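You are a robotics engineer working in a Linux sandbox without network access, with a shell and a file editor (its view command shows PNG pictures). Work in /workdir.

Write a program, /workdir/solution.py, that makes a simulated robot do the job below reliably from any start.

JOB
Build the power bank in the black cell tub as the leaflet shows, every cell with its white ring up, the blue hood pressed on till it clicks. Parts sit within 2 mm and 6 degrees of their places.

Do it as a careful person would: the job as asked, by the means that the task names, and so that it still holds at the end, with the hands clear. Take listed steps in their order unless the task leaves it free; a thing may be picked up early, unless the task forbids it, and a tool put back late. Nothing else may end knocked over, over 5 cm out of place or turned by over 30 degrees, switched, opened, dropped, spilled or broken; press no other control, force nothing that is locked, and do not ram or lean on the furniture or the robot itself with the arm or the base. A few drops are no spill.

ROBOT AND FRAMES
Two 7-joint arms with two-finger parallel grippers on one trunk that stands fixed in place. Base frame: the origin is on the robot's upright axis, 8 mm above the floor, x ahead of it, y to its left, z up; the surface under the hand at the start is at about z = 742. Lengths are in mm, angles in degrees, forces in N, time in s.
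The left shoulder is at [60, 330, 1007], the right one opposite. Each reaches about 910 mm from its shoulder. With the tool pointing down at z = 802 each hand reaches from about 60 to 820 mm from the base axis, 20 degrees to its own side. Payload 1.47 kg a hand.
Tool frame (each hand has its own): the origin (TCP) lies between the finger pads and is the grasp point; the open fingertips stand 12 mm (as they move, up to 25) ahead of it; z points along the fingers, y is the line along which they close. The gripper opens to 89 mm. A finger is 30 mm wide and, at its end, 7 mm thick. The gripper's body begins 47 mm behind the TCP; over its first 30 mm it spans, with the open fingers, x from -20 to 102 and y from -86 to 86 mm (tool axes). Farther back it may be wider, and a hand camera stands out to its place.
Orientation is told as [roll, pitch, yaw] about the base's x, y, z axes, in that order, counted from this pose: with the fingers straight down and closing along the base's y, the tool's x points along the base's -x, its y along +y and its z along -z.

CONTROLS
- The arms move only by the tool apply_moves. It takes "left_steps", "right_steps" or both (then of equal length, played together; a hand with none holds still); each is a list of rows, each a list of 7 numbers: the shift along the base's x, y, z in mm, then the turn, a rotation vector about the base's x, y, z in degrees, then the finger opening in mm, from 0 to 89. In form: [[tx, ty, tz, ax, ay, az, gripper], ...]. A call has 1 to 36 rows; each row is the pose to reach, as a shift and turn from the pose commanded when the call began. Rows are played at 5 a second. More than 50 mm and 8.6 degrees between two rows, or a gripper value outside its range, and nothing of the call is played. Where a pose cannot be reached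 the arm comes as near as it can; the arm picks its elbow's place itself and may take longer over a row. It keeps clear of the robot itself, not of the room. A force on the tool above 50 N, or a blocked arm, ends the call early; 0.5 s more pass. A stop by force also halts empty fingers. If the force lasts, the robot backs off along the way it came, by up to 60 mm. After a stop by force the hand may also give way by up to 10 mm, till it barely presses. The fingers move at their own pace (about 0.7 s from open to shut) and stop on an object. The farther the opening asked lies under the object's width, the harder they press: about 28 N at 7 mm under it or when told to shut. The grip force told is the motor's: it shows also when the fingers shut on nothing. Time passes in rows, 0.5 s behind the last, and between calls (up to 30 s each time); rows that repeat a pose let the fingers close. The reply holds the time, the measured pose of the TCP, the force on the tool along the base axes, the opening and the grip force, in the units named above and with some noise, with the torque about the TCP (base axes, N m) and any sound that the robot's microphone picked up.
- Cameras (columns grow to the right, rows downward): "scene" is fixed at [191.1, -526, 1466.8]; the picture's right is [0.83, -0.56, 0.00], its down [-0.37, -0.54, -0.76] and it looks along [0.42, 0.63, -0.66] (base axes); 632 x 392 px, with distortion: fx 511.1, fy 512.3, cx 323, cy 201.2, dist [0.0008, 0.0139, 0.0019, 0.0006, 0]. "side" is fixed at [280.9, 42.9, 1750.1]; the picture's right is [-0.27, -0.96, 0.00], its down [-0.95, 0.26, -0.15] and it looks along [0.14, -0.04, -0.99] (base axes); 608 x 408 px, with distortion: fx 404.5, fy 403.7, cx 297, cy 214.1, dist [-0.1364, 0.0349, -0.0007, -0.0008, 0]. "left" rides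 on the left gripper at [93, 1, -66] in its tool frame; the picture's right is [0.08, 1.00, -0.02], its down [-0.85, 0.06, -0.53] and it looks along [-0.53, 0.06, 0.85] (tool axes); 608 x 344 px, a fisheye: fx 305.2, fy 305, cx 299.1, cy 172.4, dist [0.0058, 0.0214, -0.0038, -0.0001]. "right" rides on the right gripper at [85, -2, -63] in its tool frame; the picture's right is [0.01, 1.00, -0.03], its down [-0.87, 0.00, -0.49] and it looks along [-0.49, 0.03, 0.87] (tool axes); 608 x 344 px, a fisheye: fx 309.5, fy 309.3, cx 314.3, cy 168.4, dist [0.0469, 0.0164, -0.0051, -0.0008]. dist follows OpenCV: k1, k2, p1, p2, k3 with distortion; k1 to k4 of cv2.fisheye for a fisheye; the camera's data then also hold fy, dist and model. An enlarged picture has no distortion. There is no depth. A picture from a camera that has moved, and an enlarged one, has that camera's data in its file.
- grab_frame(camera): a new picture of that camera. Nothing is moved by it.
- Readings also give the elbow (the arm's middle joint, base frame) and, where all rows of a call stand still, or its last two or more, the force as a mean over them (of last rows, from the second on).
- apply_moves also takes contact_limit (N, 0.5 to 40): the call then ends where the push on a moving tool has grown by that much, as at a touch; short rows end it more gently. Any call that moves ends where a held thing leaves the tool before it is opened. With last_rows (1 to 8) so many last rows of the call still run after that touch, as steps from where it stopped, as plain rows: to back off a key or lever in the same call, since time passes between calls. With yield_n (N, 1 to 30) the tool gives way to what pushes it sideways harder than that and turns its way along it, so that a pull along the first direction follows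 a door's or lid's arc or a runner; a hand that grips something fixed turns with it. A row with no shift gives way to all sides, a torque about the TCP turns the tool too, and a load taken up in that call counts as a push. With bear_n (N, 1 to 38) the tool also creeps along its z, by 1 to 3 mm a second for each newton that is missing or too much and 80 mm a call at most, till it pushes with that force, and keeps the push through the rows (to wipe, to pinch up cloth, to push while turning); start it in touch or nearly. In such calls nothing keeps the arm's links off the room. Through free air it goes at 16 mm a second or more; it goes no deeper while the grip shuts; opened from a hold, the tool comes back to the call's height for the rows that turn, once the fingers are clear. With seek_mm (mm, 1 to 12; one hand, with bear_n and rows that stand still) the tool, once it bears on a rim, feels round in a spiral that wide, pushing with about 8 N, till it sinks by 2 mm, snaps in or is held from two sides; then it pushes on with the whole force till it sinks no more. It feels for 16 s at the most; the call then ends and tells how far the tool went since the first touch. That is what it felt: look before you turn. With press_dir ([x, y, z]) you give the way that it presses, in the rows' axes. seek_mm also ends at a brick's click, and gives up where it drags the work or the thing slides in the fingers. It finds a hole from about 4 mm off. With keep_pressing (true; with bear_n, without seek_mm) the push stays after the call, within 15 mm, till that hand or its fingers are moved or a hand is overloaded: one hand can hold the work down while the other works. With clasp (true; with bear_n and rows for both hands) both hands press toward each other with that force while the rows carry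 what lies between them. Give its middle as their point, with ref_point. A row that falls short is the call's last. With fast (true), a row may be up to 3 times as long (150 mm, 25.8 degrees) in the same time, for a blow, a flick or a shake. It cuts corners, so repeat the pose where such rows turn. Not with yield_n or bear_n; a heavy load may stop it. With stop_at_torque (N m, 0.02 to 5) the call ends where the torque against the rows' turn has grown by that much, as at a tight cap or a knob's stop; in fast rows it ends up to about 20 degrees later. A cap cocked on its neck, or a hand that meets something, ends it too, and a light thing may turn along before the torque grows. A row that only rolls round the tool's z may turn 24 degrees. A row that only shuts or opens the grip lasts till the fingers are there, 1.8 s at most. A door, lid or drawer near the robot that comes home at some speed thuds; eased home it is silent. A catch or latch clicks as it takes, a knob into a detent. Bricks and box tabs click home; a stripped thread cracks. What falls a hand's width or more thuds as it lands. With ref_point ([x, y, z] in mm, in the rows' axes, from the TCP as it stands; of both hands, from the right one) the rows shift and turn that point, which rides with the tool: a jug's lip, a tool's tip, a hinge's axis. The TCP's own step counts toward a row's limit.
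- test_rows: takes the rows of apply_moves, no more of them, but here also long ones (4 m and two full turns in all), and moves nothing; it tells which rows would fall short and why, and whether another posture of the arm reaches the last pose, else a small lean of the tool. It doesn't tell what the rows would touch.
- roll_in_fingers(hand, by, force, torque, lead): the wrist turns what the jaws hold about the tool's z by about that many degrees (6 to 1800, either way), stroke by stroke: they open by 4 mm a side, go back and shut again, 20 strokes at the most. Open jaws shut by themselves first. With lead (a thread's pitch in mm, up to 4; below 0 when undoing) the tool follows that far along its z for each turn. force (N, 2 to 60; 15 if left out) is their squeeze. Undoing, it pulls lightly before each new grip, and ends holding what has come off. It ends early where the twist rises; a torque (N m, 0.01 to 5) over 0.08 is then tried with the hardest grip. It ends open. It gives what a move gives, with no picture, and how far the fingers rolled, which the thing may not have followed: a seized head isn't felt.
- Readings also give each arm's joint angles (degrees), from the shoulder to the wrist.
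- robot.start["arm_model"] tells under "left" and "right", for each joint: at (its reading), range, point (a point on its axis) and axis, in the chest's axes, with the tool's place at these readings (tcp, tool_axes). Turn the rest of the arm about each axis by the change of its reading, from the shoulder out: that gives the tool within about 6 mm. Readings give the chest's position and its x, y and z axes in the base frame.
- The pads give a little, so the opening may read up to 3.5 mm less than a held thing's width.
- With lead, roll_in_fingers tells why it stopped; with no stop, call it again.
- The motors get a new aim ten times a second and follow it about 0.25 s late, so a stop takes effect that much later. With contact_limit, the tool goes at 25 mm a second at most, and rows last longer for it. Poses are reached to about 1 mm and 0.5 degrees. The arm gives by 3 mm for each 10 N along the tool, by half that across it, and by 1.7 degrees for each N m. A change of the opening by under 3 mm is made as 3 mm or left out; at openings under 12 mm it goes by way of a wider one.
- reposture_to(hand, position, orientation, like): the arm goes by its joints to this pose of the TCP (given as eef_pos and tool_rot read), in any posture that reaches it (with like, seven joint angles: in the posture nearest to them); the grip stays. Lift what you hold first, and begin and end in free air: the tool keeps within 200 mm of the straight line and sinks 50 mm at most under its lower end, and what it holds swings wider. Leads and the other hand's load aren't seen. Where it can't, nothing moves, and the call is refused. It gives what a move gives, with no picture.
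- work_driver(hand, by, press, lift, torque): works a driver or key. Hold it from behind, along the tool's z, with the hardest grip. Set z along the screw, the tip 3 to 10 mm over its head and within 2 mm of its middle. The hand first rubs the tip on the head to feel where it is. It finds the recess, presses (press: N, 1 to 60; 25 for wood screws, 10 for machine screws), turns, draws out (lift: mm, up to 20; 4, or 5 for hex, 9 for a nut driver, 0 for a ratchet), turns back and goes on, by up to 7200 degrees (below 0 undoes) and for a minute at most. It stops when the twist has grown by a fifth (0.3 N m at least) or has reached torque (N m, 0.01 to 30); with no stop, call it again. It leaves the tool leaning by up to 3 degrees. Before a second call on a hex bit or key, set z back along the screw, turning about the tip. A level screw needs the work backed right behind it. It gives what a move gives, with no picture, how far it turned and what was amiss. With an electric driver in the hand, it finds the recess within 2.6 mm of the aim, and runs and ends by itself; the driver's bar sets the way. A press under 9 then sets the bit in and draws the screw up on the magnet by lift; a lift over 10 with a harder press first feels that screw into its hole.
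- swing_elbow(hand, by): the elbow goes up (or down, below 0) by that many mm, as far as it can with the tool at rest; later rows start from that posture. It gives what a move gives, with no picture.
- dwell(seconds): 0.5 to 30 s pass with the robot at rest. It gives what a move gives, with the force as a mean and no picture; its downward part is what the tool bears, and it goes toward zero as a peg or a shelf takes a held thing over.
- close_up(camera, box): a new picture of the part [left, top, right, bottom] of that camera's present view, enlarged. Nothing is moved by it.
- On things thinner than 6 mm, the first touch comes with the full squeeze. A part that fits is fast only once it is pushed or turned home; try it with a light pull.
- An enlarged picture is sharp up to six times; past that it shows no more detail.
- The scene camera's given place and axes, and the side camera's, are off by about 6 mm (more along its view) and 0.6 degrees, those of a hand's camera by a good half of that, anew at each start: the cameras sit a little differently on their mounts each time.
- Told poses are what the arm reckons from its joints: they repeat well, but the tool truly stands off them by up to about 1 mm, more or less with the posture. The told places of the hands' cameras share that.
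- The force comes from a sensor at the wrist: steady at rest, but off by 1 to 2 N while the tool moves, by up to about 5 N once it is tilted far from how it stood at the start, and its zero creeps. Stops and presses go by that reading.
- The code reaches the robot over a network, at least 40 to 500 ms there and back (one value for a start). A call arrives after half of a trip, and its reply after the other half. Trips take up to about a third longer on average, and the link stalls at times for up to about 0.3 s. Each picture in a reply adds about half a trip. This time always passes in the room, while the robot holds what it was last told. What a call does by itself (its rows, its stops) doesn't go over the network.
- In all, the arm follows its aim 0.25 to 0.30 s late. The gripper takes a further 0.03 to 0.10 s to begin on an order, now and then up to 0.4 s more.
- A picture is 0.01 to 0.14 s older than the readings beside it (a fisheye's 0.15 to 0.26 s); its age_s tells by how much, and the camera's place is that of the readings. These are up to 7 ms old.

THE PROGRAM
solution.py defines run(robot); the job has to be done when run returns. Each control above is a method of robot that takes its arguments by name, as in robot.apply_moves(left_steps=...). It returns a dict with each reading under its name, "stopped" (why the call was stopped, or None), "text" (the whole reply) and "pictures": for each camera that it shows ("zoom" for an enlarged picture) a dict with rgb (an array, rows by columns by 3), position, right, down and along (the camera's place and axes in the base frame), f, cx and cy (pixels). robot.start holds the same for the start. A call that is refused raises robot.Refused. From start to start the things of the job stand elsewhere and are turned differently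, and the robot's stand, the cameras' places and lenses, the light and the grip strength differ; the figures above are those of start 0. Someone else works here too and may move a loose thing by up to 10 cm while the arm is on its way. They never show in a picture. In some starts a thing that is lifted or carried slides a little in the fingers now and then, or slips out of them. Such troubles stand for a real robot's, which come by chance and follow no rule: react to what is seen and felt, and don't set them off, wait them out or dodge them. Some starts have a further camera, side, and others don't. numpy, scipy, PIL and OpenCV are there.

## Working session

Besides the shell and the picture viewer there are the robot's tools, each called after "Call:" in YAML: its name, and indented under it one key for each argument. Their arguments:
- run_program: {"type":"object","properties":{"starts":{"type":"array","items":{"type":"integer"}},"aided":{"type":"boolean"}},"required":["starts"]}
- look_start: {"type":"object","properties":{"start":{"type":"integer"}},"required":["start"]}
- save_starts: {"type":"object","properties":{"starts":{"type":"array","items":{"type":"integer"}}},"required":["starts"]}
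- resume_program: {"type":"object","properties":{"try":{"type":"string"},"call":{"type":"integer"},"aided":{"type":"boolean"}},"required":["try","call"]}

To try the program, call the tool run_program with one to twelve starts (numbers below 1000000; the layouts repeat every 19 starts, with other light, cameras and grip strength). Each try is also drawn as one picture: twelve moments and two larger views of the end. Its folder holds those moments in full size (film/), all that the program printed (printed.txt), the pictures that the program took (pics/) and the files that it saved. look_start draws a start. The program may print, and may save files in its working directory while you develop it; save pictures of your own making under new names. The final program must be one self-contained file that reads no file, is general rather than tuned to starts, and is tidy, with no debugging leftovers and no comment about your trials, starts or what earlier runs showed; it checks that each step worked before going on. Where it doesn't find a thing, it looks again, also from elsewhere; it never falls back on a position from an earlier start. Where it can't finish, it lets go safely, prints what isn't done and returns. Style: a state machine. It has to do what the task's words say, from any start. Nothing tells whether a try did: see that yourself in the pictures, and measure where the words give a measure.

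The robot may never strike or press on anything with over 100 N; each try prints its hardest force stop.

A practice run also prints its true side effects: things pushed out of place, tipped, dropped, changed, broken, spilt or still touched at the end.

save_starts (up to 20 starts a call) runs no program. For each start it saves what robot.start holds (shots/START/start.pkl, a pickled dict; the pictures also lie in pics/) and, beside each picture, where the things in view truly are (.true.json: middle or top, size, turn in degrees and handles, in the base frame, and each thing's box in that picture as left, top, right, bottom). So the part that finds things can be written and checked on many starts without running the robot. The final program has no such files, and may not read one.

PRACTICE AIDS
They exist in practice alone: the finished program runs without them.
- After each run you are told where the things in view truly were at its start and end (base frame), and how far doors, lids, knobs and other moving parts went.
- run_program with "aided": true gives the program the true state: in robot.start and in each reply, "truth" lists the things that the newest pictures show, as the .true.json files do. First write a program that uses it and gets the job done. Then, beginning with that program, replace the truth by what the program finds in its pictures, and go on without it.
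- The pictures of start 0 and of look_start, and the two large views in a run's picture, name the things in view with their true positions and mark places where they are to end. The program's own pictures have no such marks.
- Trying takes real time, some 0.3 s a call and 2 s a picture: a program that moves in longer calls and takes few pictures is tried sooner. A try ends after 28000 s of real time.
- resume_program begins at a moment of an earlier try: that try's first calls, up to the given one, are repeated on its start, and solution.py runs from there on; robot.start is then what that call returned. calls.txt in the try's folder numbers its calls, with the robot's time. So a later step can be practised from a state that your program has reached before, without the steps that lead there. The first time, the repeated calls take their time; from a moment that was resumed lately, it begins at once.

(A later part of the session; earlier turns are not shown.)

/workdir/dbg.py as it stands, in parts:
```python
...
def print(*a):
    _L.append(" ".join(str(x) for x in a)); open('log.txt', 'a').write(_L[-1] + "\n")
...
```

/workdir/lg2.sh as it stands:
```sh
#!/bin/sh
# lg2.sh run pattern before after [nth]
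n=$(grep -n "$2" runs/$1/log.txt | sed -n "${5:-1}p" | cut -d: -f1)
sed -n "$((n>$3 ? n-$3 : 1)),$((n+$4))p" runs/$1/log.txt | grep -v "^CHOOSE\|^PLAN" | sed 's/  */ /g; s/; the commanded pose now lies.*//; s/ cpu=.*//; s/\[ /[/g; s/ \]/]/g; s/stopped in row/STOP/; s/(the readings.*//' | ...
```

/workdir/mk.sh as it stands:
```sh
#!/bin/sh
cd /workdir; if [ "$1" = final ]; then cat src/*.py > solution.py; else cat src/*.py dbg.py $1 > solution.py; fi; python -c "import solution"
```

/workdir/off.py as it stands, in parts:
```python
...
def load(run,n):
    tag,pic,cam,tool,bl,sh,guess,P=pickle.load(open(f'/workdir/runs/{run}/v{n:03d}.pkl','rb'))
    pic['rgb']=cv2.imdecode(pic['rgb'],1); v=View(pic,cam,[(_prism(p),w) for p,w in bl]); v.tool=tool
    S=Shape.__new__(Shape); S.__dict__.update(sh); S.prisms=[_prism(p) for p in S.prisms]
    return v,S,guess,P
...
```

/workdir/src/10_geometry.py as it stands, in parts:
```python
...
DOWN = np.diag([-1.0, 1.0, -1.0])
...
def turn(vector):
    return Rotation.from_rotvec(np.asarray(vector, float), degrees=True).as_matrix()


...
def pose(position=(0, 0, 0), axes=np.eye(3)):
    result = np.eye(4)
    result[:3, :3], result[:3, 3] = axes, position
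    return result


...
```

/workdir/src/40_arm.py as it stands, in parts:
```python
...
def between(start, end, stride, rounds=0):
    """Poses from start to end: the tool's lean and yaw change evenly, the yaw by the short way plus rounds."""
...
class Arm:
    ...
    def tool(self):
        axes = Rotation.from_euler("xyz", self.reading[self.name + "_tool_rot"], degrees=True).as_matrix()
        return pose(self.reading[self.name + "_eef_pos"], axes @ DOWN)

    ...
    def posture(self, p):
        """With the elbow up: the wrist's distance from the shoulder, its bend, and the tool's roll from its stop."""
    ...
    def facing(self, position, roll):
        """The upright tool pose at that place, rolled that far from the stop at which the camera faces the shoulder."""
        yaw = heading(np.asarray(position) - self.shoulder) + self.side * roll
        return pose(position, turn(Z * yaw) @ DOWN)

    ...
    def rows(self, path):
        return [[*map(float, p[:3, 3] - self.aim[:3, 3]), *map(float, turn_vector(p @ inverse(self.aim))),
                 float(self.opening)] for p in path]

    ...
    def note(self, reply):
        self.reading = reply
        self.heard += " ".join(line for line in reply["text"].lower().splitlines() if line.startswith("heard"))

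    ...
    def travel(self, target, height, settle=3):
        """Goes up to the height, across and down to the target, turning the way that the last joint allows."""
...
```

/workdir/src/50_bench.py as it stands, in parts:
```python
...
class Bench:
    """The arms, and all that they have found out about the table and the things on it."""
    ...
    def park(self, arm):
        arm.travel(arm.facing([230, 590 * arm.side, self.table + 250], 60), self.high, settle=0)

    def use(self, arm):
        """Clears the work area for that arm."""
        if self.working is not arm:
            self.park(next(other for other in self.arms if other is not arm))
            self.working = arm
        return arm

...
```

```bash
cd /workdir && grep -v '^   v\|hyp' runs/022_start9/log.txt | cut -c1-260 | head -90
```

```text
SURVEY   t=0 cpu=0
     mv [ 0.57 -0.25  3.63] [0.3 0.  0.1] F [-0.1  0.   0.4] w 0.0 3 stopped in row 14 (left hand): touch; the commanded pose now lies on the row's line, as far along as the tool got
     mv [-0.21  0.47  4.38] [-0.1  0.   0. ] F [0.6 0.1 0.3] w 0.0 3 stopped in row 11 (right hand): touch; the commanded pose now lies on the row's line, as far along as the tool got
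  scale 0.9459 table 754.5 [('left', array([-1.86, -0.76, -1.2 ])), ('right', array([-2.85, -2.37,  8.01]))]
CHOOSE  left t=152 cpu=9
PLAN cell left t=152 cpu=9
   left w17 final True [535. -10. 835.] lean [ 0. -0.] yaw 150 strain 0.0 [ 312. -250.  845.] lean [-0. -0.] yaw 135 strain 0.0
APPROACH cell left t=152 cpu=10
   joint 0.78 [533.58 -10.39 759.73] axis [ 0.02 -0.02  1.  ] yaw -32.90
GRASP cell left t=167 cpu=10
     mv [-0.22 -0.57 -0.91] [0.1  0.17 0.09] F [0.1 0.1 0.4] w 28.0 
     mv [-0.12 -0.37 -0.61] [0.1  0.17 0.09] F [0.  0.2 0.4] w 28.0 4 
     mv [-0.11 -0.42 -0.43] [0.   0.2  0.08] F [-0.1  0.1  0.4] w 17.2 
     mv [0.28 0.53 0.19] [0.1  0.17 0.09] F [ 0.2  0.  -0.1] w 17.2 
ALIGN cell left t=175 cpu=10
Setback: it found no way there; nothing moved
RECOVER cell left t=177 cpu=10
PLAN cell left t=179 cpu=10
   left w17 final True [534. -11. 834.] lean [0. 0.] yaw -120 strain 0.0 [ 312. -250.  845.] lean [-0. -0.] yaw 135 strain 0.0
ALIGN cell left t=179 cpu=10
Setback: it found no way there; nothing moved
RECOVER cell left t=182 cpu=10
PLAN cell left t=184 cpu=10
   left w17 final True [534. -11. 834.] lean [0. 0.] yaw 150 strain 0.0 [ 312. -250.  845.] lean [-0. -0.] yaw 105 strain 0.0
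ALIGN cell left t=184 cpu=10
Setback: it found no way there; nothing moved
RECOVER cell left t=186 cpu=10
PLAN cell left t=188 cpu=10
   left w17 final True [534. -11. 834.] lean [0. 0.] yaw 90 strain 0.0 [ 312. -250.  845.] lean [-0. -0.] yaw 105 strain 0.1
ALIGN cell left t=188 cpu=11
Setback: the arm fell short
RECOVER cell left t=190 cpu=11
PLAN cell left t=191 cpu=11
   left w17 final True [534. -11. 834.] lean [0. 0.] yaw 60 strain 0.0 [ 312. -250.  845.] lean [-0. -0.] yaw 105 strain 0.1
ALIGN cell left t=191 cpu=11
Setback: the arm fell short
RECOVER cell left t=193 cpu=11
PLAN cell left t=194 cpu=11
   left w17 final True [534. -11. 834.] lean [0. 0.] yaw -90 strain 0.0 [ 312. -250.  845.] lean [-0. -0.] yaw 105 strain 0.1
ALIGN cell left t=194 cpu=11
Setback: the arm fell short
RECOVER cell left t=196 cpu=11
PLAN cell left t=198 cpu=11
   left w17 final True [534. -11. 834.] lean [0. 0.] yaw -120 strain 0.0 [ 312. -250.  845.] lean [-0. -0.] yaw 105 strain 0.1
ALIGN cell left t=198 cpu=11
Setback: the arm fell short
RECOVER cell left t=200 cpu=11
PLAN cell left t=201 cpu=11
   left w17 final True [534. -11. 834.] lean [0. 0.] yaw 0 strain 0.1 [ 312. -250.  845.] lean [-0. -0.] yaw 135 strain 0.1
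ALIGN cell left t=201 cpu=11
Setback: the arm fell short
RECOVER cell left t=203 cpu=12
PLAN cell left t=204 cpu=12
   left w17 final True [534. -11. 834.] lean [0. 0.] yaw -90 strain 0.0 [ 312. -250.  845.] lean [-0. -0.] yaw 135 strain 0.1
ALIGN cell left t=204 cpu=12
Setback: the arm fell short
RECOVER cell left t=206 cpu=12
PLAN cell left t=208 cpu=12
   left w17 final True [534. -11. 834.] lean [0. 0.] yaw -180 strain 0.0 [ 312. -250.  845.] lean [-0. -0.] yaw 15 strain 0.1
ALIGN cell left t=208 cpu=12
Setback: the arm fell short
RECOVER cell left t=210 cpu=12
PLAN cell left t=211 cpu=12
   left w17 final True [534. -11. 834.] lean [0. 0.] yaw 60 strain 0.0 [ 312. -250.  845.] lean [-0. -0.] yaw 135 strain 0.1
ALIGN cell left t=211 cpu=12
Setback: the arm fell short
RECOVER cell left t=213 cpu=12
PLAN cell left t=215 cpu=12
   left w17 final True [534. -11. 834.] lean [0. 0.] yaw 150 strain 0.0 [ 312. -250.  845.] lean [-0. -0.] yaw 135 strain 0.1
ALIGN cell left t=215 cpu=12
Setback: the arm fell short
RECOVER cell left t=217 cpu=12
PLAN cell left t=218 cpu=12
   left w17 final True [534. -11. 834.] lean [0. 0.] yaw -90 strain 0.0 [ 312. -250.  845.] lean [-0. -0.] yaw -135 strain 0.1
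ALIGN cell left t=218 cpu=13
Setback: the arm fell short
RECOVER cell left t=220 cpu=13
PLAN cell left t=221 cpu=13
   left w17 final True [534. -11. 834.] lean [0. 0.] yaw -180 strain 0.0 [ 312. -250.  845.] lean [-0. -0.] yaw 75 strain 0.1
ALIGN cell left t=221 cpu=13
Setback: the arm fell short
GIVE_UP cell left t=223 cpu=13
SET_DOWN cell left t=223 cpu=13
     mv [-0.6   1.03  0.4 ] [ 0.  -0.1  0.1] F [ 0.1  0.3 -0.2] w 17.2 
  hold [0.8 0.1 0.4] [ 0.5 -0.  -0. ] tilt 1 true-est [0.4 0.1 0.7] tilt 0
     mv [0.21 0.32 0.01] [ 0.01 -0.35  0.23] F [ 0.2 -0.3 -0.3] w 17.2 5 
     mv [ 0.01 -0.18  2.81] [ 0.11 -0.35  0.23] F [0.2 0.5 0.6] w 17.2 3 stopped in row 9 (left hand): touch; the commanded pose now lies on the row's line, as far along as the tool got
     mv [0.1 0.1 0. ] [-0.3  0.4 -0. ] F [0.  0.3 0.4] w 22.0 
     mv [0.05 0.45 0.  ] [-0.15  0.2  -0.  ] F [0.  0.2 0.1] w 22.0 
     mv [-0.6   0.5  -0.46] [-0.09 -0.05 -0.14] F [0.1 0.5 0.1] w 22.0 
```

```bash
cd /workdir && ls runs/022_start9 | head -30; wc -l runs/022_start9/calls.txt; grep -n "reposture\|test_rows" runs/022_start9/calls.txt | cut -c1-400 | tail -40
```

```text
calls.txt
film
film.png
log.txt
pics
printed.txt
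solution.py
v000.jpg
v000.pkl
v001.jpg
v001.pkl
v002.jpg
v002.pkl
v003.jpg
v003.pkl
v004.jpg
v004.pkl
v005.jpg
v005.pkl
v006.jpg
v006.pkl
v007.jpg
v007.pkl
v008.jpg
v008.pkl
v009.jpg
v009.pkl
v010.jpg
v010.pkl
v011.jpg
184 runs/022_start9/calls.txt
58:58 86.8 s test_rows
61:61 91.7 s test_rows
64:64 97.2 s test_rows
67:67 100.5 s test_rows
70:70 104.2 s test_rows
77:77 116.5 s test_rows
80:80 124.7 s test_rows
100:100 141.4 s test_rows
102:102 146.4 s test_rows
112:112 156.9 s test_rows
121:121 175.1 s test_rows
122:122 175.4 s test_rows
125:125 179.8 s test_rows
126:126 180.2 s test_rows
129:129 184.2 s test_rows
130:130 184.6 s test_rows
133:133 188.1 s test_rows
134:134 188.4 s test_rows
137:137 191.5 s test_rows
138:138 191.8 s test_rows
141:141 194.9 s test_rows
142:142 195.2 s test_rows
145:145 198.2 s test_rows
146:146 198.6 s test_rows
149:149 201.6 s test_rows
150:150 201.9 s test_rows
153:153 205.1 s test_rows
154:154 205.4 s test_rows
157:157 208.5 s test_rows
158:158 208.8 s test_rows
161:161 211.9 s test_rows
162:162 212.2 s test_rows
165:165 215.2 s test_rows
166:166 215.5 s test_rows
169:169 218.5 s test_rows
170:170 218.9 s test_rows
173:173 221.9 s test_rows
174:174 222.2 s test_rows
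176:176 223.7 s test_rows
183:183 237.3 s test_rows
```

View /workdir/runs/022_start9/film.png

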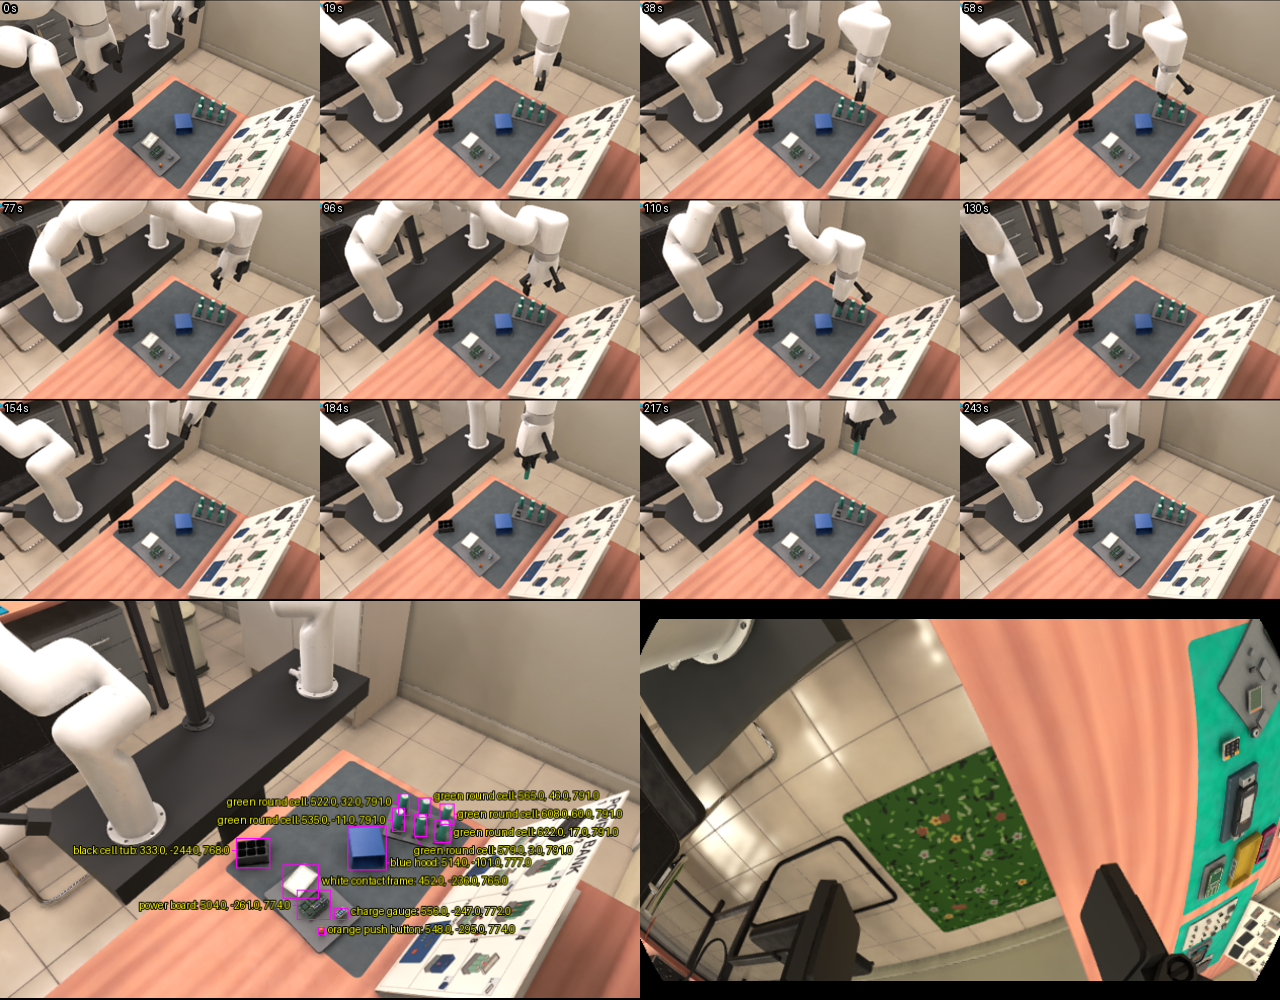

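```bash
cd /workdir && cat > t_reach.py <<'E'

def run(robot):
    b = Bench(robot); a = b.arms[0]
    builtins.print(robot.start['right_eef_pos'], robot.start['right_elbow'], robot.start['left_elbow'])
    for x, y in ((312, -250), (312, -200), (312, -150), (312, -100), (250,-100), (400, -250), (400, -200), (400,-150),(480,-200)):
        for yaw in (-160, 135, 75, 15):
            t = pose([x, y, 900], turn(Z * yaw) @ DOWN)
            path = between(a.aim, t, 40)
            r = robot.test_rows(left_steps=a.rows(path[::-2][::-1]))['text']
            builtins.print(x, y, yaw, np.round(a.posture(t)), r[:330] if (x,y)==(312,-250) else r[:110])
E
./mk.sh t_reach.py
```

```text
(no output)
```

Call:
resume_program:
  try: "022_start9"
  call: 120
  aided: true

```text
start 9: the program ran to its end; ended at 189 s after 38 calls; force stops 0; side effects: pb cell is still touched; picture: runs/023_start9/film.png
truly, at the start (base frame, mm): black cell tub middle [333.0, -244.0, 768.0], turned -135.0 degrees; green round cell middle [522.0, 32.0, 791.0], turned 163.0 degrees; green round cell middle [535.0, -11.0, 791.0], turned 63.0 degrees; green round cell middle [565.0, 46.0, 791.0], turned 173.0 degrees; green round cell middle [579.0, 3.0, 791.0], turned -139.0 degrees; green round cell middle [608.0, 60.0, 791.0], turned 18.0 degrees; green round cell middle [622.0, 17.0, 791.0], turned 172.0 degrees; white contact frame middle [452.0, -236.0, 765.0], turned -90.0 degrees; power board middle [504.0, -261.0, 774.0], turned -100.0 degrees; charge gauge middle [556.0, -247.0, 772.0], turned -100.0 degrees; orange push button middle [548.0, -295.0, 774.0], turned 47.0 degrees; blue hood middle [514.0, -101.0, 777.0], turned -139.0 degrees; grey board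 rest middle [499.0, -260.0, 761.0], turned -100.0 degrees; grey cell rack middle [572.0, 24.0, 764.0], turned -72.0 degrees
truly, at the end (base frame, mm): black cell tub middle [333.0, -244.0, 768.0], turned -135.0 degrees; green round cell middle [522.0, 32.0, 791.0], turned 163.0 degrees; green round cell middle [535.0, -11.0, 816.0], turned 63.0 degrees; green round cell middle [565.0, 46.0, 791.0], turned 172.0 degrees; green round cell middle [579.0, 3.0, 791.0], turned -139.0 degrees; green round cell middle [608.0, 60.0, 791.0], turned 18.0 degrees; green round cell middle [622.0, 17.0, 791.0], turned 172.0 degrees; white contact frame middle [452.0, -236.0, 765.0], turned -90.0 degrees; power board middle [504.0, -261.0, 774.0], turned -100.0 degrees; charge gauge middle [556.0, -247.0, 772.0], turned -100.0 degrees; orange push button middle [548.0, -295.0, 774.0], turned 47.0 degrees; blue hood middle [514.0, -101.0, 777.0], turned -139.0 degrees; grey cell rack middle [572.0, 24.0, 764.0], turned -72.0 degrees; leaflet middle [784.0, -122.0, 884.0], turned -94.0 degrees; grey board rest middle [499.0, -260.0, 761.0], turned -100.0 degrees
5 [445.  54. 285.] every row is in reach
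250 -100 -160 [418.  52.  94.] every row is in reach
250 -100 135 [418.  52. 159.] every row is in reach
250 -100 75 [418.  52. 219.] every row is in reach
250 -100 15 [418.  52. 279.] every row is in reach
400 -250 -160 [612.  73. 100.] left hand would fall short: row 2, 3, 4 (row 2: joint 1 at its end (1 is at the shoulder); short by 15.0 mm an
400 -250 135 [612.  73. 165.] left hand would fall short: row 2, 3, 4 (row 2: joint 1 at its end (1 is at the shoulder); short by 14.0 mm an
400 -250 75 [612.  73. 225.] left hand would fall short: row 3, 4, 5, 6 (row 3: joint 1 at its end (1 is at the shoulder); short by 21.0 mm
400 -250 15 [612.  73. 285.] left hand would fall short: row 5, 6, 7, 8, 9, 10 (row 5: joint 1 at its end (1 is at the shoulder); short by 
400 -200 -160 [571.  66. 103.] left hand would fall short: row 3, 4 (row 3: joint 1 at its end (1 is at the shoulder); short by 50.0 mm and 1
400 -200 135 [571.  66. 168.] left hand would fall short: row 2, 3 (row 2: joint 1 at its end (1 is at the shoulder); short by 38.0 mm and 3
400 -200 75 [571.  66. 228.] left hand would fall short: row 4, 5, 6 (row 4: joint 1 at its end (1 is at the shoulder); short by 31.0 mm an
400 -200 15 [571.  66. 288.] left hand would fall short: row 6, 7, 8, 9, 10 (row 6: joint 1 at its end (1 is at the shoulder); short by 14.
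400 -150 -160 [531.  61. 105.] left hand would fall short: row 4 (row 4: joint 1 at its end (1 is at the shoulder); short by 51.0 mm and 13.0
400 -150 135 [531.  61. 170.] left hand would fall short: row 3 (row 3: joint 1 at its end (1 is at the shoulder); short by 50.0 mm and 4.0 
400 -150 75 [531.  61. 230.] left hand would fall short: row 5, 6 (row 5: joint 1 at its end (1 is at the shoulder); short by 11.0 mm and 4
400 -150 15 [531.  61. 290.] left hand would fall short: row 8, 9, 10 (row 8: joint 1 at its end (1 is at the shoulder); short by 10.0 mm a
480 -200 -160 [616.  74. 108.] left hand would fall short: row 3, 4 (row 3: joint 1 at its end (1 is at the shoulder); short by 60.0 mm and 1
480 -200 135 [616.  74. 173.] left hand would fall short: row 2, 3 (row 2: joint 1 at its end (1 is at the shoulder); short by 50.0 mm and 4
480 -200 75 [616.  74. 233.] left hand would fall short: row 3, 4, 5, 6 (row 3: joint 1 at its end (1 is at the shoulder); short by 7.0 mm 
480 -200 15 [616.  74. 293.] left hand would fall short: row 5, 6, 7, 8, 9, 10 (row 5: joint 1 at its end (1 is at the shoulder); short by
```

```bash
cd /workdir && cut -c1-400 runs/023_start9/printed.txt | head -20; python - <<'E'
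import pickle,glob
s=pickle.load(open(sorted(glob.glob('shots/*/start.pkl'))[0],'rb'))
import pprint; pprint.pprint(s['arm_model'],width=200)
for f in sorted(glob.glob('shots/*/start.pkl'),key=lambda f:int(f.split('/')[1])):
    s=pickle.load(open(f,'rb')); print(f.split('/')[1], s['left_joint angles'], s['right_joint angles'])
E
```

```text
[230.2, -589.8, 1004.4] [-151.0, -405.0, 1202.8] [290.1, 324.0, 1195.9]
312 -250 -160 [574.  66.  93.] left hand would fall short: row 3, 4, 5 (row 3: joint 1 at its end (1 is at the shoulder); short by 41.0 mm and 7.0 degrees; another posture of the arm reaches the last pose)
312 -250 135 [574.  66. 158.] left hand would fall short: row 3, 4, 5 (row 3: joint 1 at its end (1 is at the shoulder); short by 40.0 mm and 2.0 degrees; another posture of the arm reaches the last pose)
312 -250 75 [574.  66. 218.] left hand would fall short: row 4, 5, 6 (row 4: joint 1 at its end (1 is at the shoulder); short by 61.0 mm and 14.0 degrees; another posture of the arm reaches the last pose)
312 -250 15 [574.  66. 278.] left hand would fall short: row 5, 6, 7, 8, 9, 10 (row 5: joint 1 at its end (1 is at the shoulder); short by 10.0 mm and 4.0 degrees; another posture of the arm reaches the last pose)
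312 -200 -160 [530.  60.  95.] left hand would fall short: row 3, 4 (row 3: joint 1 at its end (1 is at the shoulder); short by 51.0 mm and 8
312 -200 135 [530.  60. 160.] left hand would fall short: row 3, 4 (row 3: joint 1 at its end (1 is at the shoulder); short by 49.0 mm and 3
312 -200 75 [530.  60. 220.] left hand would fall short: row 4, 5, 6 (row 4: joint 1 at its end (1 is at the shoulder); short by 11.0 mm an
312 -200 15 [530.  60. 280.] left hand would fall short: row 7, 8, 9, 10 (row 7: joint 1 at its end (1 is at the shoulder); short by 30.0 m
312 -150 -160 [487.  57.  98.] left hand would fall short: row 4 (row 4: joint 1 at its end (1 is at the shoulder); short by 45.0 mm and 8.0 
312 -150 135 [487.  57. 163.] left hand would fall short: row 4 (row 4: joint 1 at its end (1 is at the shoulder); short by 40.0 mm and 2.0 
312 -150 75 [487.  57. 223.] left hand would fall short: row 6 (row 6: joint 1 at its end (1 is at the shoulder); short by 42.0 mm and 12.0
312 -150 15 [487.  57. 283.] left hand would fall short: row 9, 10 (row 9: joint 1 at its end (1 is at the shoulder); short by 12.0 mm and 
312 -100 -160 [445.  54. 100.] every row is in reach
312 -100 135 [445.  54. 165.] every row is in reach
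312 -100 75 [445.  54. 225.] every row is in reach
312 -100 15 [445.  54. 285.] every row is in reach
250 -100 -160 [418.  52.  94.] every row is in reach
250 -100 135 [418.  52. 159.] every row is in reach
250 -100 75 [418.  52. 219.] every row is in reach
{'left': {'at': [75.06, -35.01, -61.22, 115.91, -30.38, 83.72, -157.45],
          'axis': [[0.0, 0.0, -1.0], [0.9662, 0.2577, 0.0], [0.1478, -0.5543, -0.8191], [0.2802, 0.8177, -0.5028], [-0.9178, 0.3817, 0.1095], [0.384, 0.9233, -0.0001], [0.0, 0.0001, 1.0]],
          'point': [[60.0, 330.0, 0.0], [60.0, 330.0, 0.0], [16.7, 492.4, 240.0], [66.5, 484.3, 254.5], [402.6, 386.9, 283.5], [402.6, 386.9, 283.5], [472.8, 357.7, 186.5]],
          'range': [[-175.0, 175.0], [-116.0, 118.0], [-175.0, 175.0], [-3.0, 181.0], [-175.0, 175.0], [-95.0, 178.0], [-175.0, 175.0]],
          'slides': [False, False, False, False, False, False, False],
          'tcp': [472.8, 357.7, 36.7],
          'tool_axes': [[-1.0, 0.0005, 0.0], [0.0005, 1.0, -0.0001], [0.0, -0.0001, -1.0]]},
 'right': {'at': [53.33, -19.34, -15.41, 115.5, -5.07, 83.21, -140.61],
           'axis': [[0.0, 0.0, 1.0], [-0.8021, 0.5972, 0.0], [-0.1978, -0.2656, 0.9436], [-0.6235, 0.7768, 0.088], [0.7678, 0.6297, -0.1181], [-0.6341, 0.7732, 0.0002], [0.0, 0.0002, -1.0]],
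           'point': [[60.0, -330.0, 0.0], [60.0, -330.0, 0.0], [2.1, -407.8, 276.5], [41.8, -377.8, 293.2], [316.1, -161.7, 329.4], [316.1, -161.7, 329.4], [374.9, -113.5, 232.4]],
           'range': [[-175.0, 175.0], [-116.0, 118.0], [-175.0, 175.0], [-3.0, 181.0], [-175.0, 175.0], [-95.0, 178.0], [-175.0, 175.0]],
           'slides': [False, False, False, False, False, False, False],
           'tcp': [374.9, -113.5, 82.6],
           'tool_axes': [[-1.0, 0.0006, 0.0], [0.0006, 1.0, 0.0002], [0.0, 0.0002, -1.0]]}}
0 [75.1, -35.0, -61.2, 115.9, -30.4, 83.7, -157.4] [53.3, -19.3, -15.4, 115.5, -5.1, 83.2, -140.6]
1 [70.7, -30.3, -40.1, 119.9, -18.9, 84.5, -143.4] [61.2, -26.9, -23.0, 118.8, -10.2, 86.2, -138.7]
2 [34.6, -34.5, -18.0, 126.4, -10.1, 86.8, -159.8] [36.3, -6.9, 5.2, 105.3, 0.6, 81.6, -138.7]
3 [21.0, -1.4, 4.6, 112.9, 0.1, 68.5, -154.3] [66.3, -17.5, -37.5, 122.1, -11.1, 72.3, -146.4]
4 [54.7, -19.8, -27.8, 117.5, -9.2, 80.2, -150.1] [66.4, -12.7, -36.9, 120.8, -8.1, 69.6, -146.9]
5 [71.4, -29.0, -43.1, 127.6, -20.0, 75.4, -142.7] [90.8, -38.8, -61.0, 123.4, -33.8, 79.8, -137.1]
6 [50.1, -18.1, -12.5, 118.9, -3.9, 78.9, -141.1] [88.7, -43.6, -47.4, 117.0, -30.7, 95.0, -132.4]
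7 [41.2, -33.2, -21.5, 122.8, -11.7, 88.4, -156.7] [37.3, -6.8, -7.9, 112.5, -0.9, 74.3, -150.1]
8 [73.0, -32.0, -51.2, 126.3, -25.2, 76.5, -147.3] [66.4, -12.2, -37.1, 122.1, -8.0, 67.7, -147.1]
9 [37.9, -12.5, 0.4, 110.1, 0.1, 82.3, -141.8] [60.8, -46.4, -33.7, 126.4, -23.6, 94.3, -145.9]
10 [40.3, -7.3, -11.3, 117.0, -1.5, 70.2, -150.3] [89.0, -40.9, -49.5, 119.0, -29.9, 90.2, -132.8]
11 [51.4, -18.9, -13.9, 119.3, -4.6, 79.2, -140.9] [61.0, -31.2, -23.2, 119.5, -11.8, 89.7, -139.0]
12 [30.6, -23.0, -11.0, 127.2, -4.4, 75.4, -158.4] [42.4, -13.0, -3.7, 113.7, -0.9, 79.3, -141.1]
13 [-58.8, -51.1, 38.3, 123.9, 29.3, 99.1, 152.5] [35.9, -6.8, -6.6, 114.6, -0.8, 72.1, -150.4]
14 [59.5, -28.6, -21.7, 117.2, -10.2, 89.6, -139.7] [97.2, -29.1, -63.7, 116.5, -26.5, 78.7, -137.7]
15 [21.6, -17.7, -7.8, 125.5, -2.5, 72.0, -165.0] [45.5, -8.4, -16.2, 114.2, -2.4, 73.9, -149.8]
16 [37.0, -11.4, 1.4, 105.1, 0.2, 86.2, -141.6] [82.8, -44.9, -56.9, 123.6, -36.4, 85.9, -141.6]
17 [50.9, -17.2, -12.9, 117.6, -3.8, 79.2, -140.6] [88.2, -39.2, -62.7, 118.4, -34.4, 83.5, -143.7]
18 [70.5, -31.8, -40.1, 121.3, -19.9, 84.4, -143.1] [35.9, -7.2, -6.6, 111.7, -0.8, 75.4, -150.5]
```

```bash
cd /workdir && cat > t_reach.py <<'E'

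def run(robot):
    b = Bench(robot); _B.append(b); b.now=''
    def show(a, tag):
        print(a.name, tag, np.round(a.reading[a.name+'_joint angles']), np.round(a.reading[a.name+'_elbow']), a.tool[:3,3].round(), 't=%.0f' % a.reading['time_s'])
    for a in b.arms:
        b.use(a); show(a, 'start')
        for k in range(2):
            for x, y, r in ((400, 80, 60), (540, 0, 200), (350, 100, 100), (600, 150, 240), (330, -80, 180), (540, 0, 200)):
                try: a.travel(a.facing([x, y * a.side, 900], r), 900, settle=0)
                except Blocked as e: print(e)
                show(a, 'went')
            b.park(a); show(a, 'parked')
            a.note(robot.swing_elbow(hand=a.name, by=200)); show(a, 'swung'); a.aim = a.tool
        print(a.reading['text'][-300:])
E
./mk.sh t_reach.py
```

```text
(no output)
```

Call:
run_program:
  starts: [9]
  aided: true

```text
start 9: the program ran to its end; ended at 146 s after 64 calls; force stops 0; side effects: none; picture: runs/024_start9/film.png
truly, at the start (base frame, mm): black cell tub middle [333.0, -244.0, 768.0], turned -135.0 degrees; green round cell middle [522.0, 32.0, 791.0], turned 163.0 degrees; green round cell middle [535.0, -11.0, 791.0], turned 63.0 degrees; green round cell middle [565.0, 46.0, 791.0], turned 173.0 degrees; green round cell middle [579.0, 3.0, 791.0], turned -139.0 degrees; green round cell middle [608.0, 60.0, 791.0], turned 18.0 degrees; green round cell middle [622.0, 17.0, 791.0], turned 172.0 degrees; white contact frame middle [452.0, -236.0, 765.0], turned -90.0 degrees; power board middle [504.0, -261.0, 774.0], turned -100.0 degrees; charge gauge middle [556.0, -247.0, 772.0], turned -100.0 degrees; orange push button middle [548.0, -295.0, 774.0],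 turned 47.0 degrees; blue hood middle [514.0, -101.0, 777.0], turned -139.0 degrees; grey board rest middle [499.0, -260.0, 761.0], turned -100.0 degrees; grey cell rack middle [572.0, 24.0, 764.0], turned -72.0 degrees
truly, at the end (base frame, mm): black cell tub middle [333.0, -244.0, 768.0], turned -135.0 degrees; green round cell middle [522.0, 32.0, 791.0], turned 163.0 degrees; green round cell middle [535.0, -11.0, 791.0], turned 63.0 degrees; green round cell middle [565.0, 46.0, 791.0], turned 173.0 degrees; green round cell middle [579.0, 3.0, 791.0], turned -139.0 degrees; green round cell middle [608.0, 60.0, 791.0], turned 18.0 degrees; green round cell middle [622.0, 17.0, 791.0], turned 172.0 degrees; white contact frame middle [452.0, -236.0, 765.0], turned -90.0 degrees; power board middle [504.0, -261.0, 774.0], turned -100.0 degrees; charge gauge middle [556.0, -247.0, 772.0], turned -100.0 degrees; orange push button middle [548.0, -295.0, 774.0], turned 47.0 degrees; blue hood middle [514.0, -101.0, 777.0], turned -139.0 degrees
```

```bash
cd /workdir && cat runs/024_start9/log.txt | cut -c1-200
```

```text
left start [  38.  -12.    0.  110.    0.   82. -142.] [  50.  337. 1304.] [ 385.   73. 1089.] t=0
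left went [  35.   -4.    1.  133.    0.   51. -120.] [  84.  311. 1303.] [400.  81. 900.] t=8
left went [40. 25. -7. 95.  4. 61. 18.] [ 196.  223. 1249.] [540.  -0. 900.] t=13
left went [ 42. -14.  -4. 144.  -1.  50. -79.] [  47.  346. 1304.] [350. 100. 899.] t=18
left went [ 31.  23. -14.  99.   7.  59.  55.] [ 206.  259. 1257.] [600. 151. 900.] t=24
left went [ 47.   8.  10. 119.  -2.  53.   1.] [ 117.  256. 1290.] [330. -80. 900.] t=28
left went [39. 25. -6. 95.  3. 61. 18.] [ 197.  226. 1250.] [540.   1. 900.] t=31
left parked [ 10. -56. -48. 139. -38.  87. -82.] [-153.  409. 1199.] [230. 590. 992.] t=36
left swung [ -30.  -35.  -22.  142.  -13.   72. -107.] [ -63.  282. 1274.] [230. 590. 992.] t=38
left went [  19.   -4.   17.  133.    2.   51. -121.] [  81.  306. 1303.] [400.  79. 900.] t=43
left went [30. 25.  6. 95. -3. 60. 22.] [ 206.  241. 1251.] [540.   0. 899.] t=48
left went [ 26. -14.  12. 144.   4.  51. -83.] [  34.  331. 1304.] [349. 101. 899.] t=53
left went [18. 23.  0. 98. -0. 59. 60.] [ 213.  279. 1257.] [600. 150. 900.] t=59
left went [ 33.   9.  24. 119.  -5.  53.   4.] [ 125.  261. 1289.] [330. -80. 900.] t=63
left went [25. 25. 11. 95. -6. 60. 24.] [ 210.  248. 1251.] [540.   1. 900.] t=66
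left parked [ -4. -46. -41. 141. -29.  79. -92.] [-125.  353. 1239.] [230. 590. 991.] t=72
left swung [ -33.  -35.  -20.  142.  -12.   72. -109.] [ -56.  276. 1275.] [230. 590. 992.] t=73
1, -0.5]
right_wrist_torque: [-0.02, 0.04, -0.01]
right_grip_width: 88.8
right_grasp_force: 0.2
right_joint angles: [7.4, -54.0, -47.0, 139.8, -36.5, 84.6, -84.1]
right_elbow: [-148.9, -395.9, 1208.2]
chest position: [0.1, -0.0, 1006.9]
chest axes: [[1.0, 0.0, 0.0], [0.0, 1.0, 0.0], [0.0, 0.0, 1.0]]
right start [  8. -54. -47. 140. -36.  85. -84.] [-149. -397. 1209.] [ 230. -591.  992.] t=5
right went [  69.   -5.  -32.  133.   -3.   51. -118.] [  93. -320. 1303.] [401. -80. 899.] t=80
right went [ 69.  32. -43.  94.  24.  64.   5.] [ 161. -168. 1236.] [541.   0. 900.] t=85
right went [ 79. -18. -39. 143. -14.  52. -69.] [  83. -388. 1298.] [350. -99. 900.] t=90
right went [ 60.  32. -51.  98.  28.  64.  42.] [ 187. -191. 1238.] [ 600. -150.  900.] t=96
right went [ 85.   9. -29. 118.   6.  54.  -4.] [  94. -240. 1289.] [329.  80. 900.] t=100
right went [ 67.  31. -41.  94.  22.  63.   6.] [ 163. -172. 1238.] [540.  -1. 899.] t=103
right parked [ 31. -78. -51. 136. -52. 106. -66.] [-159. -509. 1099.] [ 229. -590.  992.] t=108
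right swung [ -33.  -35.  -20.  142.  -12.   71. -109.] [ -57. -275. 1275.] [ 230. -590.  992.] t=111
right went [  16.   -4.   20.  133.    2.   51. -121.] [  81. -305. 1303.] [400. -79. 901.] t=115
right went [27. 25.  8. 95. -4. 60. 22.] [ 209. -244. 1250.] [540.  -0. 900.] t=121
right went [ 23. -14.  15. 143.   5.  51. -84.] [  32. -327. 1303.] [ 349. -100.  900.] t=125
right went [16. 22.  2. 99. -1. 59. 61.] [ 213. -283. 1258.] [ 600. -150.  900.] t=131
right went [ 31.   9.  26. 119.  -5.  53.   4.] [ 127. -262. 1289.] [329.  80. 900.] t=136
right went [24. 25. 13. 96. -6. 60. 24.] [ 212. -251. 1250.] [540.  -0. 900.] t=139
right parked [ -7. -44. -39. 141. -27.  77. -94.] [-117. -342. 1246.] [ 230. -591.  992.] t=144
right swung [ -46.  -33.   -9.  142.   -5.   70. -115.] [ -26. -252. 1281.] [ 230. -590.  992.] t=146

right_grasp_force: 0.1
right_joint angles: [-46.2, -33.0, -8.8, 142.4, -5.2, 70.3, -115.0]
right_elbow: [-26.2, -252.1, 1280.8]
right hand out of reach, approached as far as the arm can: row 1
chest position: [0.1, -0.0, 1006.9]
chest axes: [[1.0, 0.0001, 0.0], [-0.0001, 1.0, 0.0], [0.0, 0.0, 1.0]]
```

```bash
cd /workdir && ./lg2.sh 022_start7 'slipped' 16 75 | grep -v "hyp\|^ mv" | head -90
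```

```text
 joint 0.94 [350.56 128.14 757.33] axis [0. 0. 1.] yaw -142.29
RESULT cell [0.04 0.4 0.54] [-0. -0. 0.]
 right w17 final True [534. 117. 834.] lean [0. -0.] yaw 150 strain 0.1 [389. 109. 845.] lean [0. 0.] yaw -142 strain 0.0
APPROACH cell right t=240
 v30 loc 0.87 138 [0.17 -0.01 0.4] [-0.03 0.03 -2.77]
 v31 loc 0.86 162 [0.08 -0.23 -0.19] [-0. 0.03 3.63]
 joint 0.86 [533.95 116.64 759.73] axis [0. 0. 1.] yaw 148.60
GRASP cell right t=248
ALIGN cell right t=255
Setback: the cell slipped out of the fingers
RECOVER cell right t=257
SEARCH cell right t=260
 v32 rec cell[535. 115.] 0.86 148
EXAMINE cell right t=267
 v33 exa 0.79 330
 v34 exa 0.79 330
 EXAMINED [537.4 116.09 781.45] axis [-0.89 0.45 -0.] true-est [-0.4 0.9 0.5] tilt 90
 right w17 final False [513. 128. 807.] lean [-13. -27.] yaw -27 strain 0.0 [615. -25. 812.] lean [60. -0.] yaw -90 strain 0.0
APPROACH cell right t=281
 v35 loc 0.53 187 [0.43 -0.18 0.76] [-0. 0. 0.04]
 v36 loc 0.41 158 [0.03 0.11 -0.95] [0.01 0.02 0.]
 joint 0.48 [566.2 101.82 780.68] axis [-0.89 0.45 -0.] yaw 135.79
GRASP cell right t=296
SET_DOWN cell right t=303
 v37 hold 0.43 124 [-0.33 -0.08 -0.31] [1.19 -0.07 0.05]
 hold [0. 0. 0.] [0. 0. 0.] tilt 0 true-est [-0.4 -0.1 2.5] tilt 180
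 right w17 final True [550. 55. 834.] lean [0. -0.] yaw 90 strain 0.0 [389. 109. 845.] lean [0. 0.] yaw -142 strain 0.0
APPROACH cell right t=318
 v38 loc 0.88 139 [-0.15 -0.07 0.52] [-0.03 0.05 -1.77]
 v39 loc 0.79 175 [0.35 -0.39 0.04] [0. 0.03 5.44]
 joint 0.78 [549.64 55.02 759.92] axis [-0. 0. 1.] yaw 87.95
GRASP cell right t=331
ALIGN cell right t=338
 v40 loc 0.61 395 [0.24 -0.08 -0.09] [-0. 0.02 -0.16]
 v41 loc 0.58 326 [0.07 0.09 0.56] [0. -0. 0.01]
 joint 0.71 [369.33 118.14 754.16] axis [0.03 0. 1.] yaw 127.22
 v42 hold 0.89 150 [0.18 0.05 -0.02] [0.04 -0.23 0.15]
 hold [0.1 0. 0.] [-0.1 0.2 -0.2] tilt 0 true-est [-0.4 0.2 0.5] tilt 0
INSERT cell right t=347
CHECK cell right t=360
 v43 loc 0.84 117 [0.63 0.29 0.45] [-0. -0. 3.44]
 v44 loc 0.83 108 [-0.04 0.2 0.32] [0.01 0.01 0.]
 joint 0.84 [389.46 108.99 757.32] axis [-0. 0. 1.] yaw -138.76
RESULT cell [0.63 0.33 0.5] [0.1 -0. 4.]
 right w17 final True [573. 94. 834.] lean [0. -0.] yaw -150 strain 0.2 [377. 124. 845.] lean [0. -0.] yaw -143 strain 0.0
APPROACH cell right t=365
 v45 loc 0.87 138 [-0.1 -0.08 0.42] [0.01 0. -0.85]
 v46 loc 0.80 175 [0.02 -0.01 -0.15] [-0.01 -0.01 1.48]
 joint 0.82 [572.49 93.45 760.05] axis [-0. -0. 1.] yaw -148.63
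GRASP cell right t=372
ALIGN cell right t=379
```

```bash
cd /workdir && W=130 ./lg2.sh 022_start8 'ALIGN frame' 0 112 | grep -v "hyp"
```

```text
ALIGN frame right t=421
 v55 loc 0.69 617 [1.04 -0.14 1.02] [-0.03 -0.02 -0.23]
 v56 loc 0.79 229 [-0.53 0.13 0.19] [0.02 -0.04 0.03]
 joint 0.65 [388.2 32.99 747.1] axis [-0. 0. 1.] yaw 26.75
 v57 hold 0.80 247 [-0.08 -0.32 0.06] [-0.85 -0.62 -0.14]
 hold [-0.2 -0.2 -0.1] [-0.2 -1. 0.1] tilt 1 true-est [0.1 0. -0.7] tilt 0
INSERT frame right t=429
 mv [0.08 -0.3 19.85] [0.13 0.07 -0.01] F [-0.4 -0.1 0.3] w 62.0 
 mv [-0.42 0.06 6.85] [0.13 0.07 -0.01] F [-0.4 0.1 0.2] w 62.0 4 
 mv [-0.1 -0.31 1.55] [0.23 0.17 -0.01] F [-0.2 -0.3 2.7] w 62.0 4 
 mv [-0.28 -0.35 1.55] [0.13 0.07 -0.01] F [-0.5 0.1 1.7] w 62.0 4 STOP 3 (right hand): touch
 mv [-0.42 -0.39 1.65] [0.13 0.07 -0.01] F [-0.3 0.2 0.4] w 66.4 
 mv [0.08 -0.66 17.25] [0.13 0.17 -0.01] F [-0.4 -0.1 0.4] w 66.4 
CHECK frame right t=440
 v58 loc 0.81 250 [-0.38 1.46 2.03] [0.02 -0.02 -0.4]
 v59 loc 1.00 327 [0.72 -0.16 0.38] [-0.03 -0.04 0.14]
 joint 0.80 [388.62 34.01 808.05] axis [-0. 0. 1.] yaw -153.50
 STRAY 0.72
 STRAY 0.74
RESULT frame [0.36 1.11 1.39] [0. 0. -0.3]
EXAMINE board right t=446
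 v60 exa 0.79 913
 v61 exa 0.79 913
 EXAMINED [438.46 -95.45 767.28] axis [-0. 0. 1.] true-est [-0.5 -0.6 -1.3] tilt 0
 right w6 final True [443. -106. 792.] lean [-0. -0.] yaw -13 strain 0.1 [378. 38. 843.] lean [-0. -0.] yaw -153 strain 0.0
APPROACH board right t=453
 v62 loc 0.97 494 [0.25 0.09 0.76] [0.01 -0. -0.23]
 v63 loc 0.93 360 [-0.56 -0.08 0.09] [0. -0. 0.07]
 joint 0.95 [438.96 -95.38 761.57] axis [-0. -0. 1.] yaw 166.97
GRASP board right t=465
 mv [0.05 -0.18 -0.63] [0.12 0.07 -0.17] F [-0.3 0. 0.5] w 16.8 
 mv [0.45 -0.38 0.37] [0.12 0.07 -0.17] F [-0.3 0.1 0.5] w 16.8 4 
 mv [0.3 -0.44 0.33] [0.11 0.07 -0.15] F [-0.3 0. 0.5] w 5.6 
 mv [-0.15 -0.38 -0.03] [0.12 0.07 -0.07] F [-0.4 0.2 0.3] w 5.6 
ALIGN board right t=473
 v64 loc 1.00 428 [-0.15 0.72 1.7] [0.02 -0.04 -0.24]
 v65 loc 1.00 163 [0.47 0.79 1.08] [-0. 0.03 -0.01]
 joint 0.92 [387.98 33.51 747.88] axis [-0. -0. 1.] yaw 26.52
 v66 hold 0.89 245 [0.08 -0.12 0.12] [-0.07 -0.58 -0.41]
 hold [-0. 0.1 -0.1] [-0.3 0.5 0.4] tilt 1 true-est [-0.9 -0.1 0.3] tilt 0
INSERT board right t=482
 mv [-0.09 -0.01 17.71] [0.18 0.11 -0.17] F [-0.4 0.1 0.4] w 5.6 
 mv [0.13 0.21 4.21] [0.18 0.11 -0.17] F [-0.3 0.1 0.4] w 5.6 4 
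 mv [0.99 0.48 1.62] [0.18 0.01 -0.17] F [-0.1 0.1 1.2] w 5.6 4 STOP 8 (right hand): touch
 mv [-0.05 -0.75 4.09] [-0.32 0.1 0.34] F [-0.4 0. 0.1] w 5.6 10 
 mv [0.04 0.46 1.55] [-0.32 -0.4 0.33] F [-0.5 -0.8 6.4] w 5.6 10 
 mv [0.23 0.3 3.22] [0.18 0.01 -0.17] F [-0.2 0. 0.3] w 5.6 7 
 mv [1.38 -0.11 1.59] [0.08 -0.39 -0.17] F [-0.8 -1.3 6.9] w 5.6 7 
 mv [-1.38 -0.23 2.82] [0.18 0.01 -0.17] F [-0.4 0.1 0.4] w 5.6 7 
 mv [-0.27 0.39 1.49] [0.08 -0.39 -0.17] F [-0.4 -1.3 6.6] w 5.6 7 
 mv [-0.66 -0.59 2.62] [0.18 0.01 -0.17] F [-0.4 0.1 0.3] w 5.6 7 
 mv [0.18 -0.46 1.47] [0.18 -0.39 -0.17] F [-0.5 -0.2 1.] w 5.6 7 STOP 8 (right hand): touch
 mv [0.31 0.4 3.99] [0.28 0.11 -0.17] F [-0.3 0.1 0.3] w 5.6 7 
 mv [0.48 1.56 1.64] [-0.32 -0.29 -0.16] F [-0.3 -0.3 0.9] w 5.6 7 STOP 9 (right hand): touch
 mv [1.29 -1.62 3.69] [0.18 0.21 -0.17] F [-0.5 0. 0.2] w 5.6 7 
 mv [1.93 0.24 2.41] [-0.12 -0.29 0.23] F [-0.3 0. 0.5] w 5.6 7 STOP 9 (right hand): touch
 mv [-1.27 0.73 4.66] [-0.12 0.11 0.23] F [-0.4 0. 0.4] w 5.6 7 
 mv [-0.74 1.05 2.86] [-0.02 -0.09 -0.17] F [-0.5 0.1 1.2] w 5.6 7 STOP 8 (right hand): touch
 mv [-0.12 0.68 5.18] [-0.12 -0.09 -0.17] F [-0.2 -0.1 0.4] w 5.6 7 
 mv [1.54 1.17 1.37] [0.08 -0.29 0.03] F [-0.2 0. 0.8] w 5.6 7 STOP 10 (right hand): touch
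 mv [1.59 1.26 1.37] [0.08 -0.29 0.03] F [-0.2 0.1 0.6] w 12.0 
 mv [1.75 0.78 17.19] [0.08 -0.39 0.13] F [-0.2 -0.1 0.7] w 12.0 
CHECK board right t=525
 v67 loc 0.83 362 [1.29 0.78 2.07] [0.02 -0.02 0.03]
 v68 loc 0.73 489 [-0.12 -0.25 0.31] [0.01 -0.01 -0.05]
 joint 0.77 [388.33 33.53 814.79] axis [-0. -0. 1.] yaw 26.52
 STRAY 0.51
 STRAY 0.54
RESULT board [0.95 0.4 1.38] [0. -0. -0.]
EXAMINE gauge right t=530
 v69 exa 0.75 924
 v70 exa 0.75 924
 EXAMINED [447.82 -52.86 762.96] axis [0. -0. 1.] true-est [0.2 -0.1 2.] tilt 0
 right w21 final True [446. -55. 787.] lean [0. 0.] yaw -134 strain 0.0 [384. 19. 843.] lean [0. -0.] yaw -63 strain 0.0
APPROACH gauge right t=537
 v71 loc 1.00 490 [0.99 0.11 2.9] [-0.01 0.01 0.06]
 v72 loc 0.97 443 [0.16 0.66 0.16] [-0.02 0.02 -0.]
 joint 0.89 [448.71 -52.85 761.58] axis [0. 0. 1.] yaw -44.22
GRASP gauge right t=548
 mv [-0.09 0.03 -0.31] [0.07 0.21 0.02] F [-0.4 -0.1 0.6] w 31.6 
 mv [0.21 -0.17 -0.21] [0.07 0.21 0.02] F [-0.5 -0.1 0.5] w 31.6 4 
 mv [0.19 -0.15 -0.09] [0.06 0.19 0.02] F [-0.5 0. 0.5] w 20.9 
 mv [-0.09 -0.17 -0.11] [0.07 0.21 0.02] F [-0.3 0. 0.3] w 20.9 
ALIGN gauge right t=555
 v73 loc 0.95 686 [2.09 0.48 2.52] [0.01 -0.01 -0.13]
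 v74 loc 0.93 549 [-0.67 0.44 0.57] [0.04 -0.01 -0.08]
 joint 0.88 [389.54 33.57 749.1] axis [-0. -0. 1.] yaw 26.37
 v75 hold 0.86 353 [0.09 0.15 0.07] [0.05 -0. -0.2]
 hold [0.1 0.1 -0.1] [-0. 0. 0.2] tilt 0 true-est [-0.3 0.6 -0.2] tilt 0
INSERT gauge right t=562
 mv [0.02 -0.21 18.71] [0.04 -0.32 -0.29] F [-0.4 -0.1 0.6] w 20.9 
 mv [-0.22 0.1 5.01] [0.04 -0.22 -0.19] F [-0.4 0.1 0.5] w 20.9 4 
 mv [0.46 0.24 4.81] [0.04 -0.32 -0.19] F [-0.5 -0.2 1.5] w 20.9 4 STOP 5 (right hand): touch
 mv [-0.4 0.06 7.01] [0.04 0.28 0.31] F [-0.3 0.2 0.4] w 20.9 10 
 mv [0.78 0.47 4.11] [0.04 -0.12 0.31] F [-0.4 -0.7 8.1] w 20.9 10 
 mv [1.11 1.45 3.02] [0.14 -0.02 -0.09] F [-1.1 -1.7 12.7] w 20.9 10 
 mv [0.03 0.92 3.42] [0.24 -0.02 -0.09] F [0.1 0.1 7.8] w 20.9 7 
 mv [0.43 0.47 3.81] [0.05 -0.32 0.21] F [-0.6 0. 3.2] w 20.9 7 STOP 8 (right hand): touch
 mv [-1.27 -3.04 5.09] [-0.36 0.78 -0.3] F [-0.2 0. 0.4] w 20.9 7 
```

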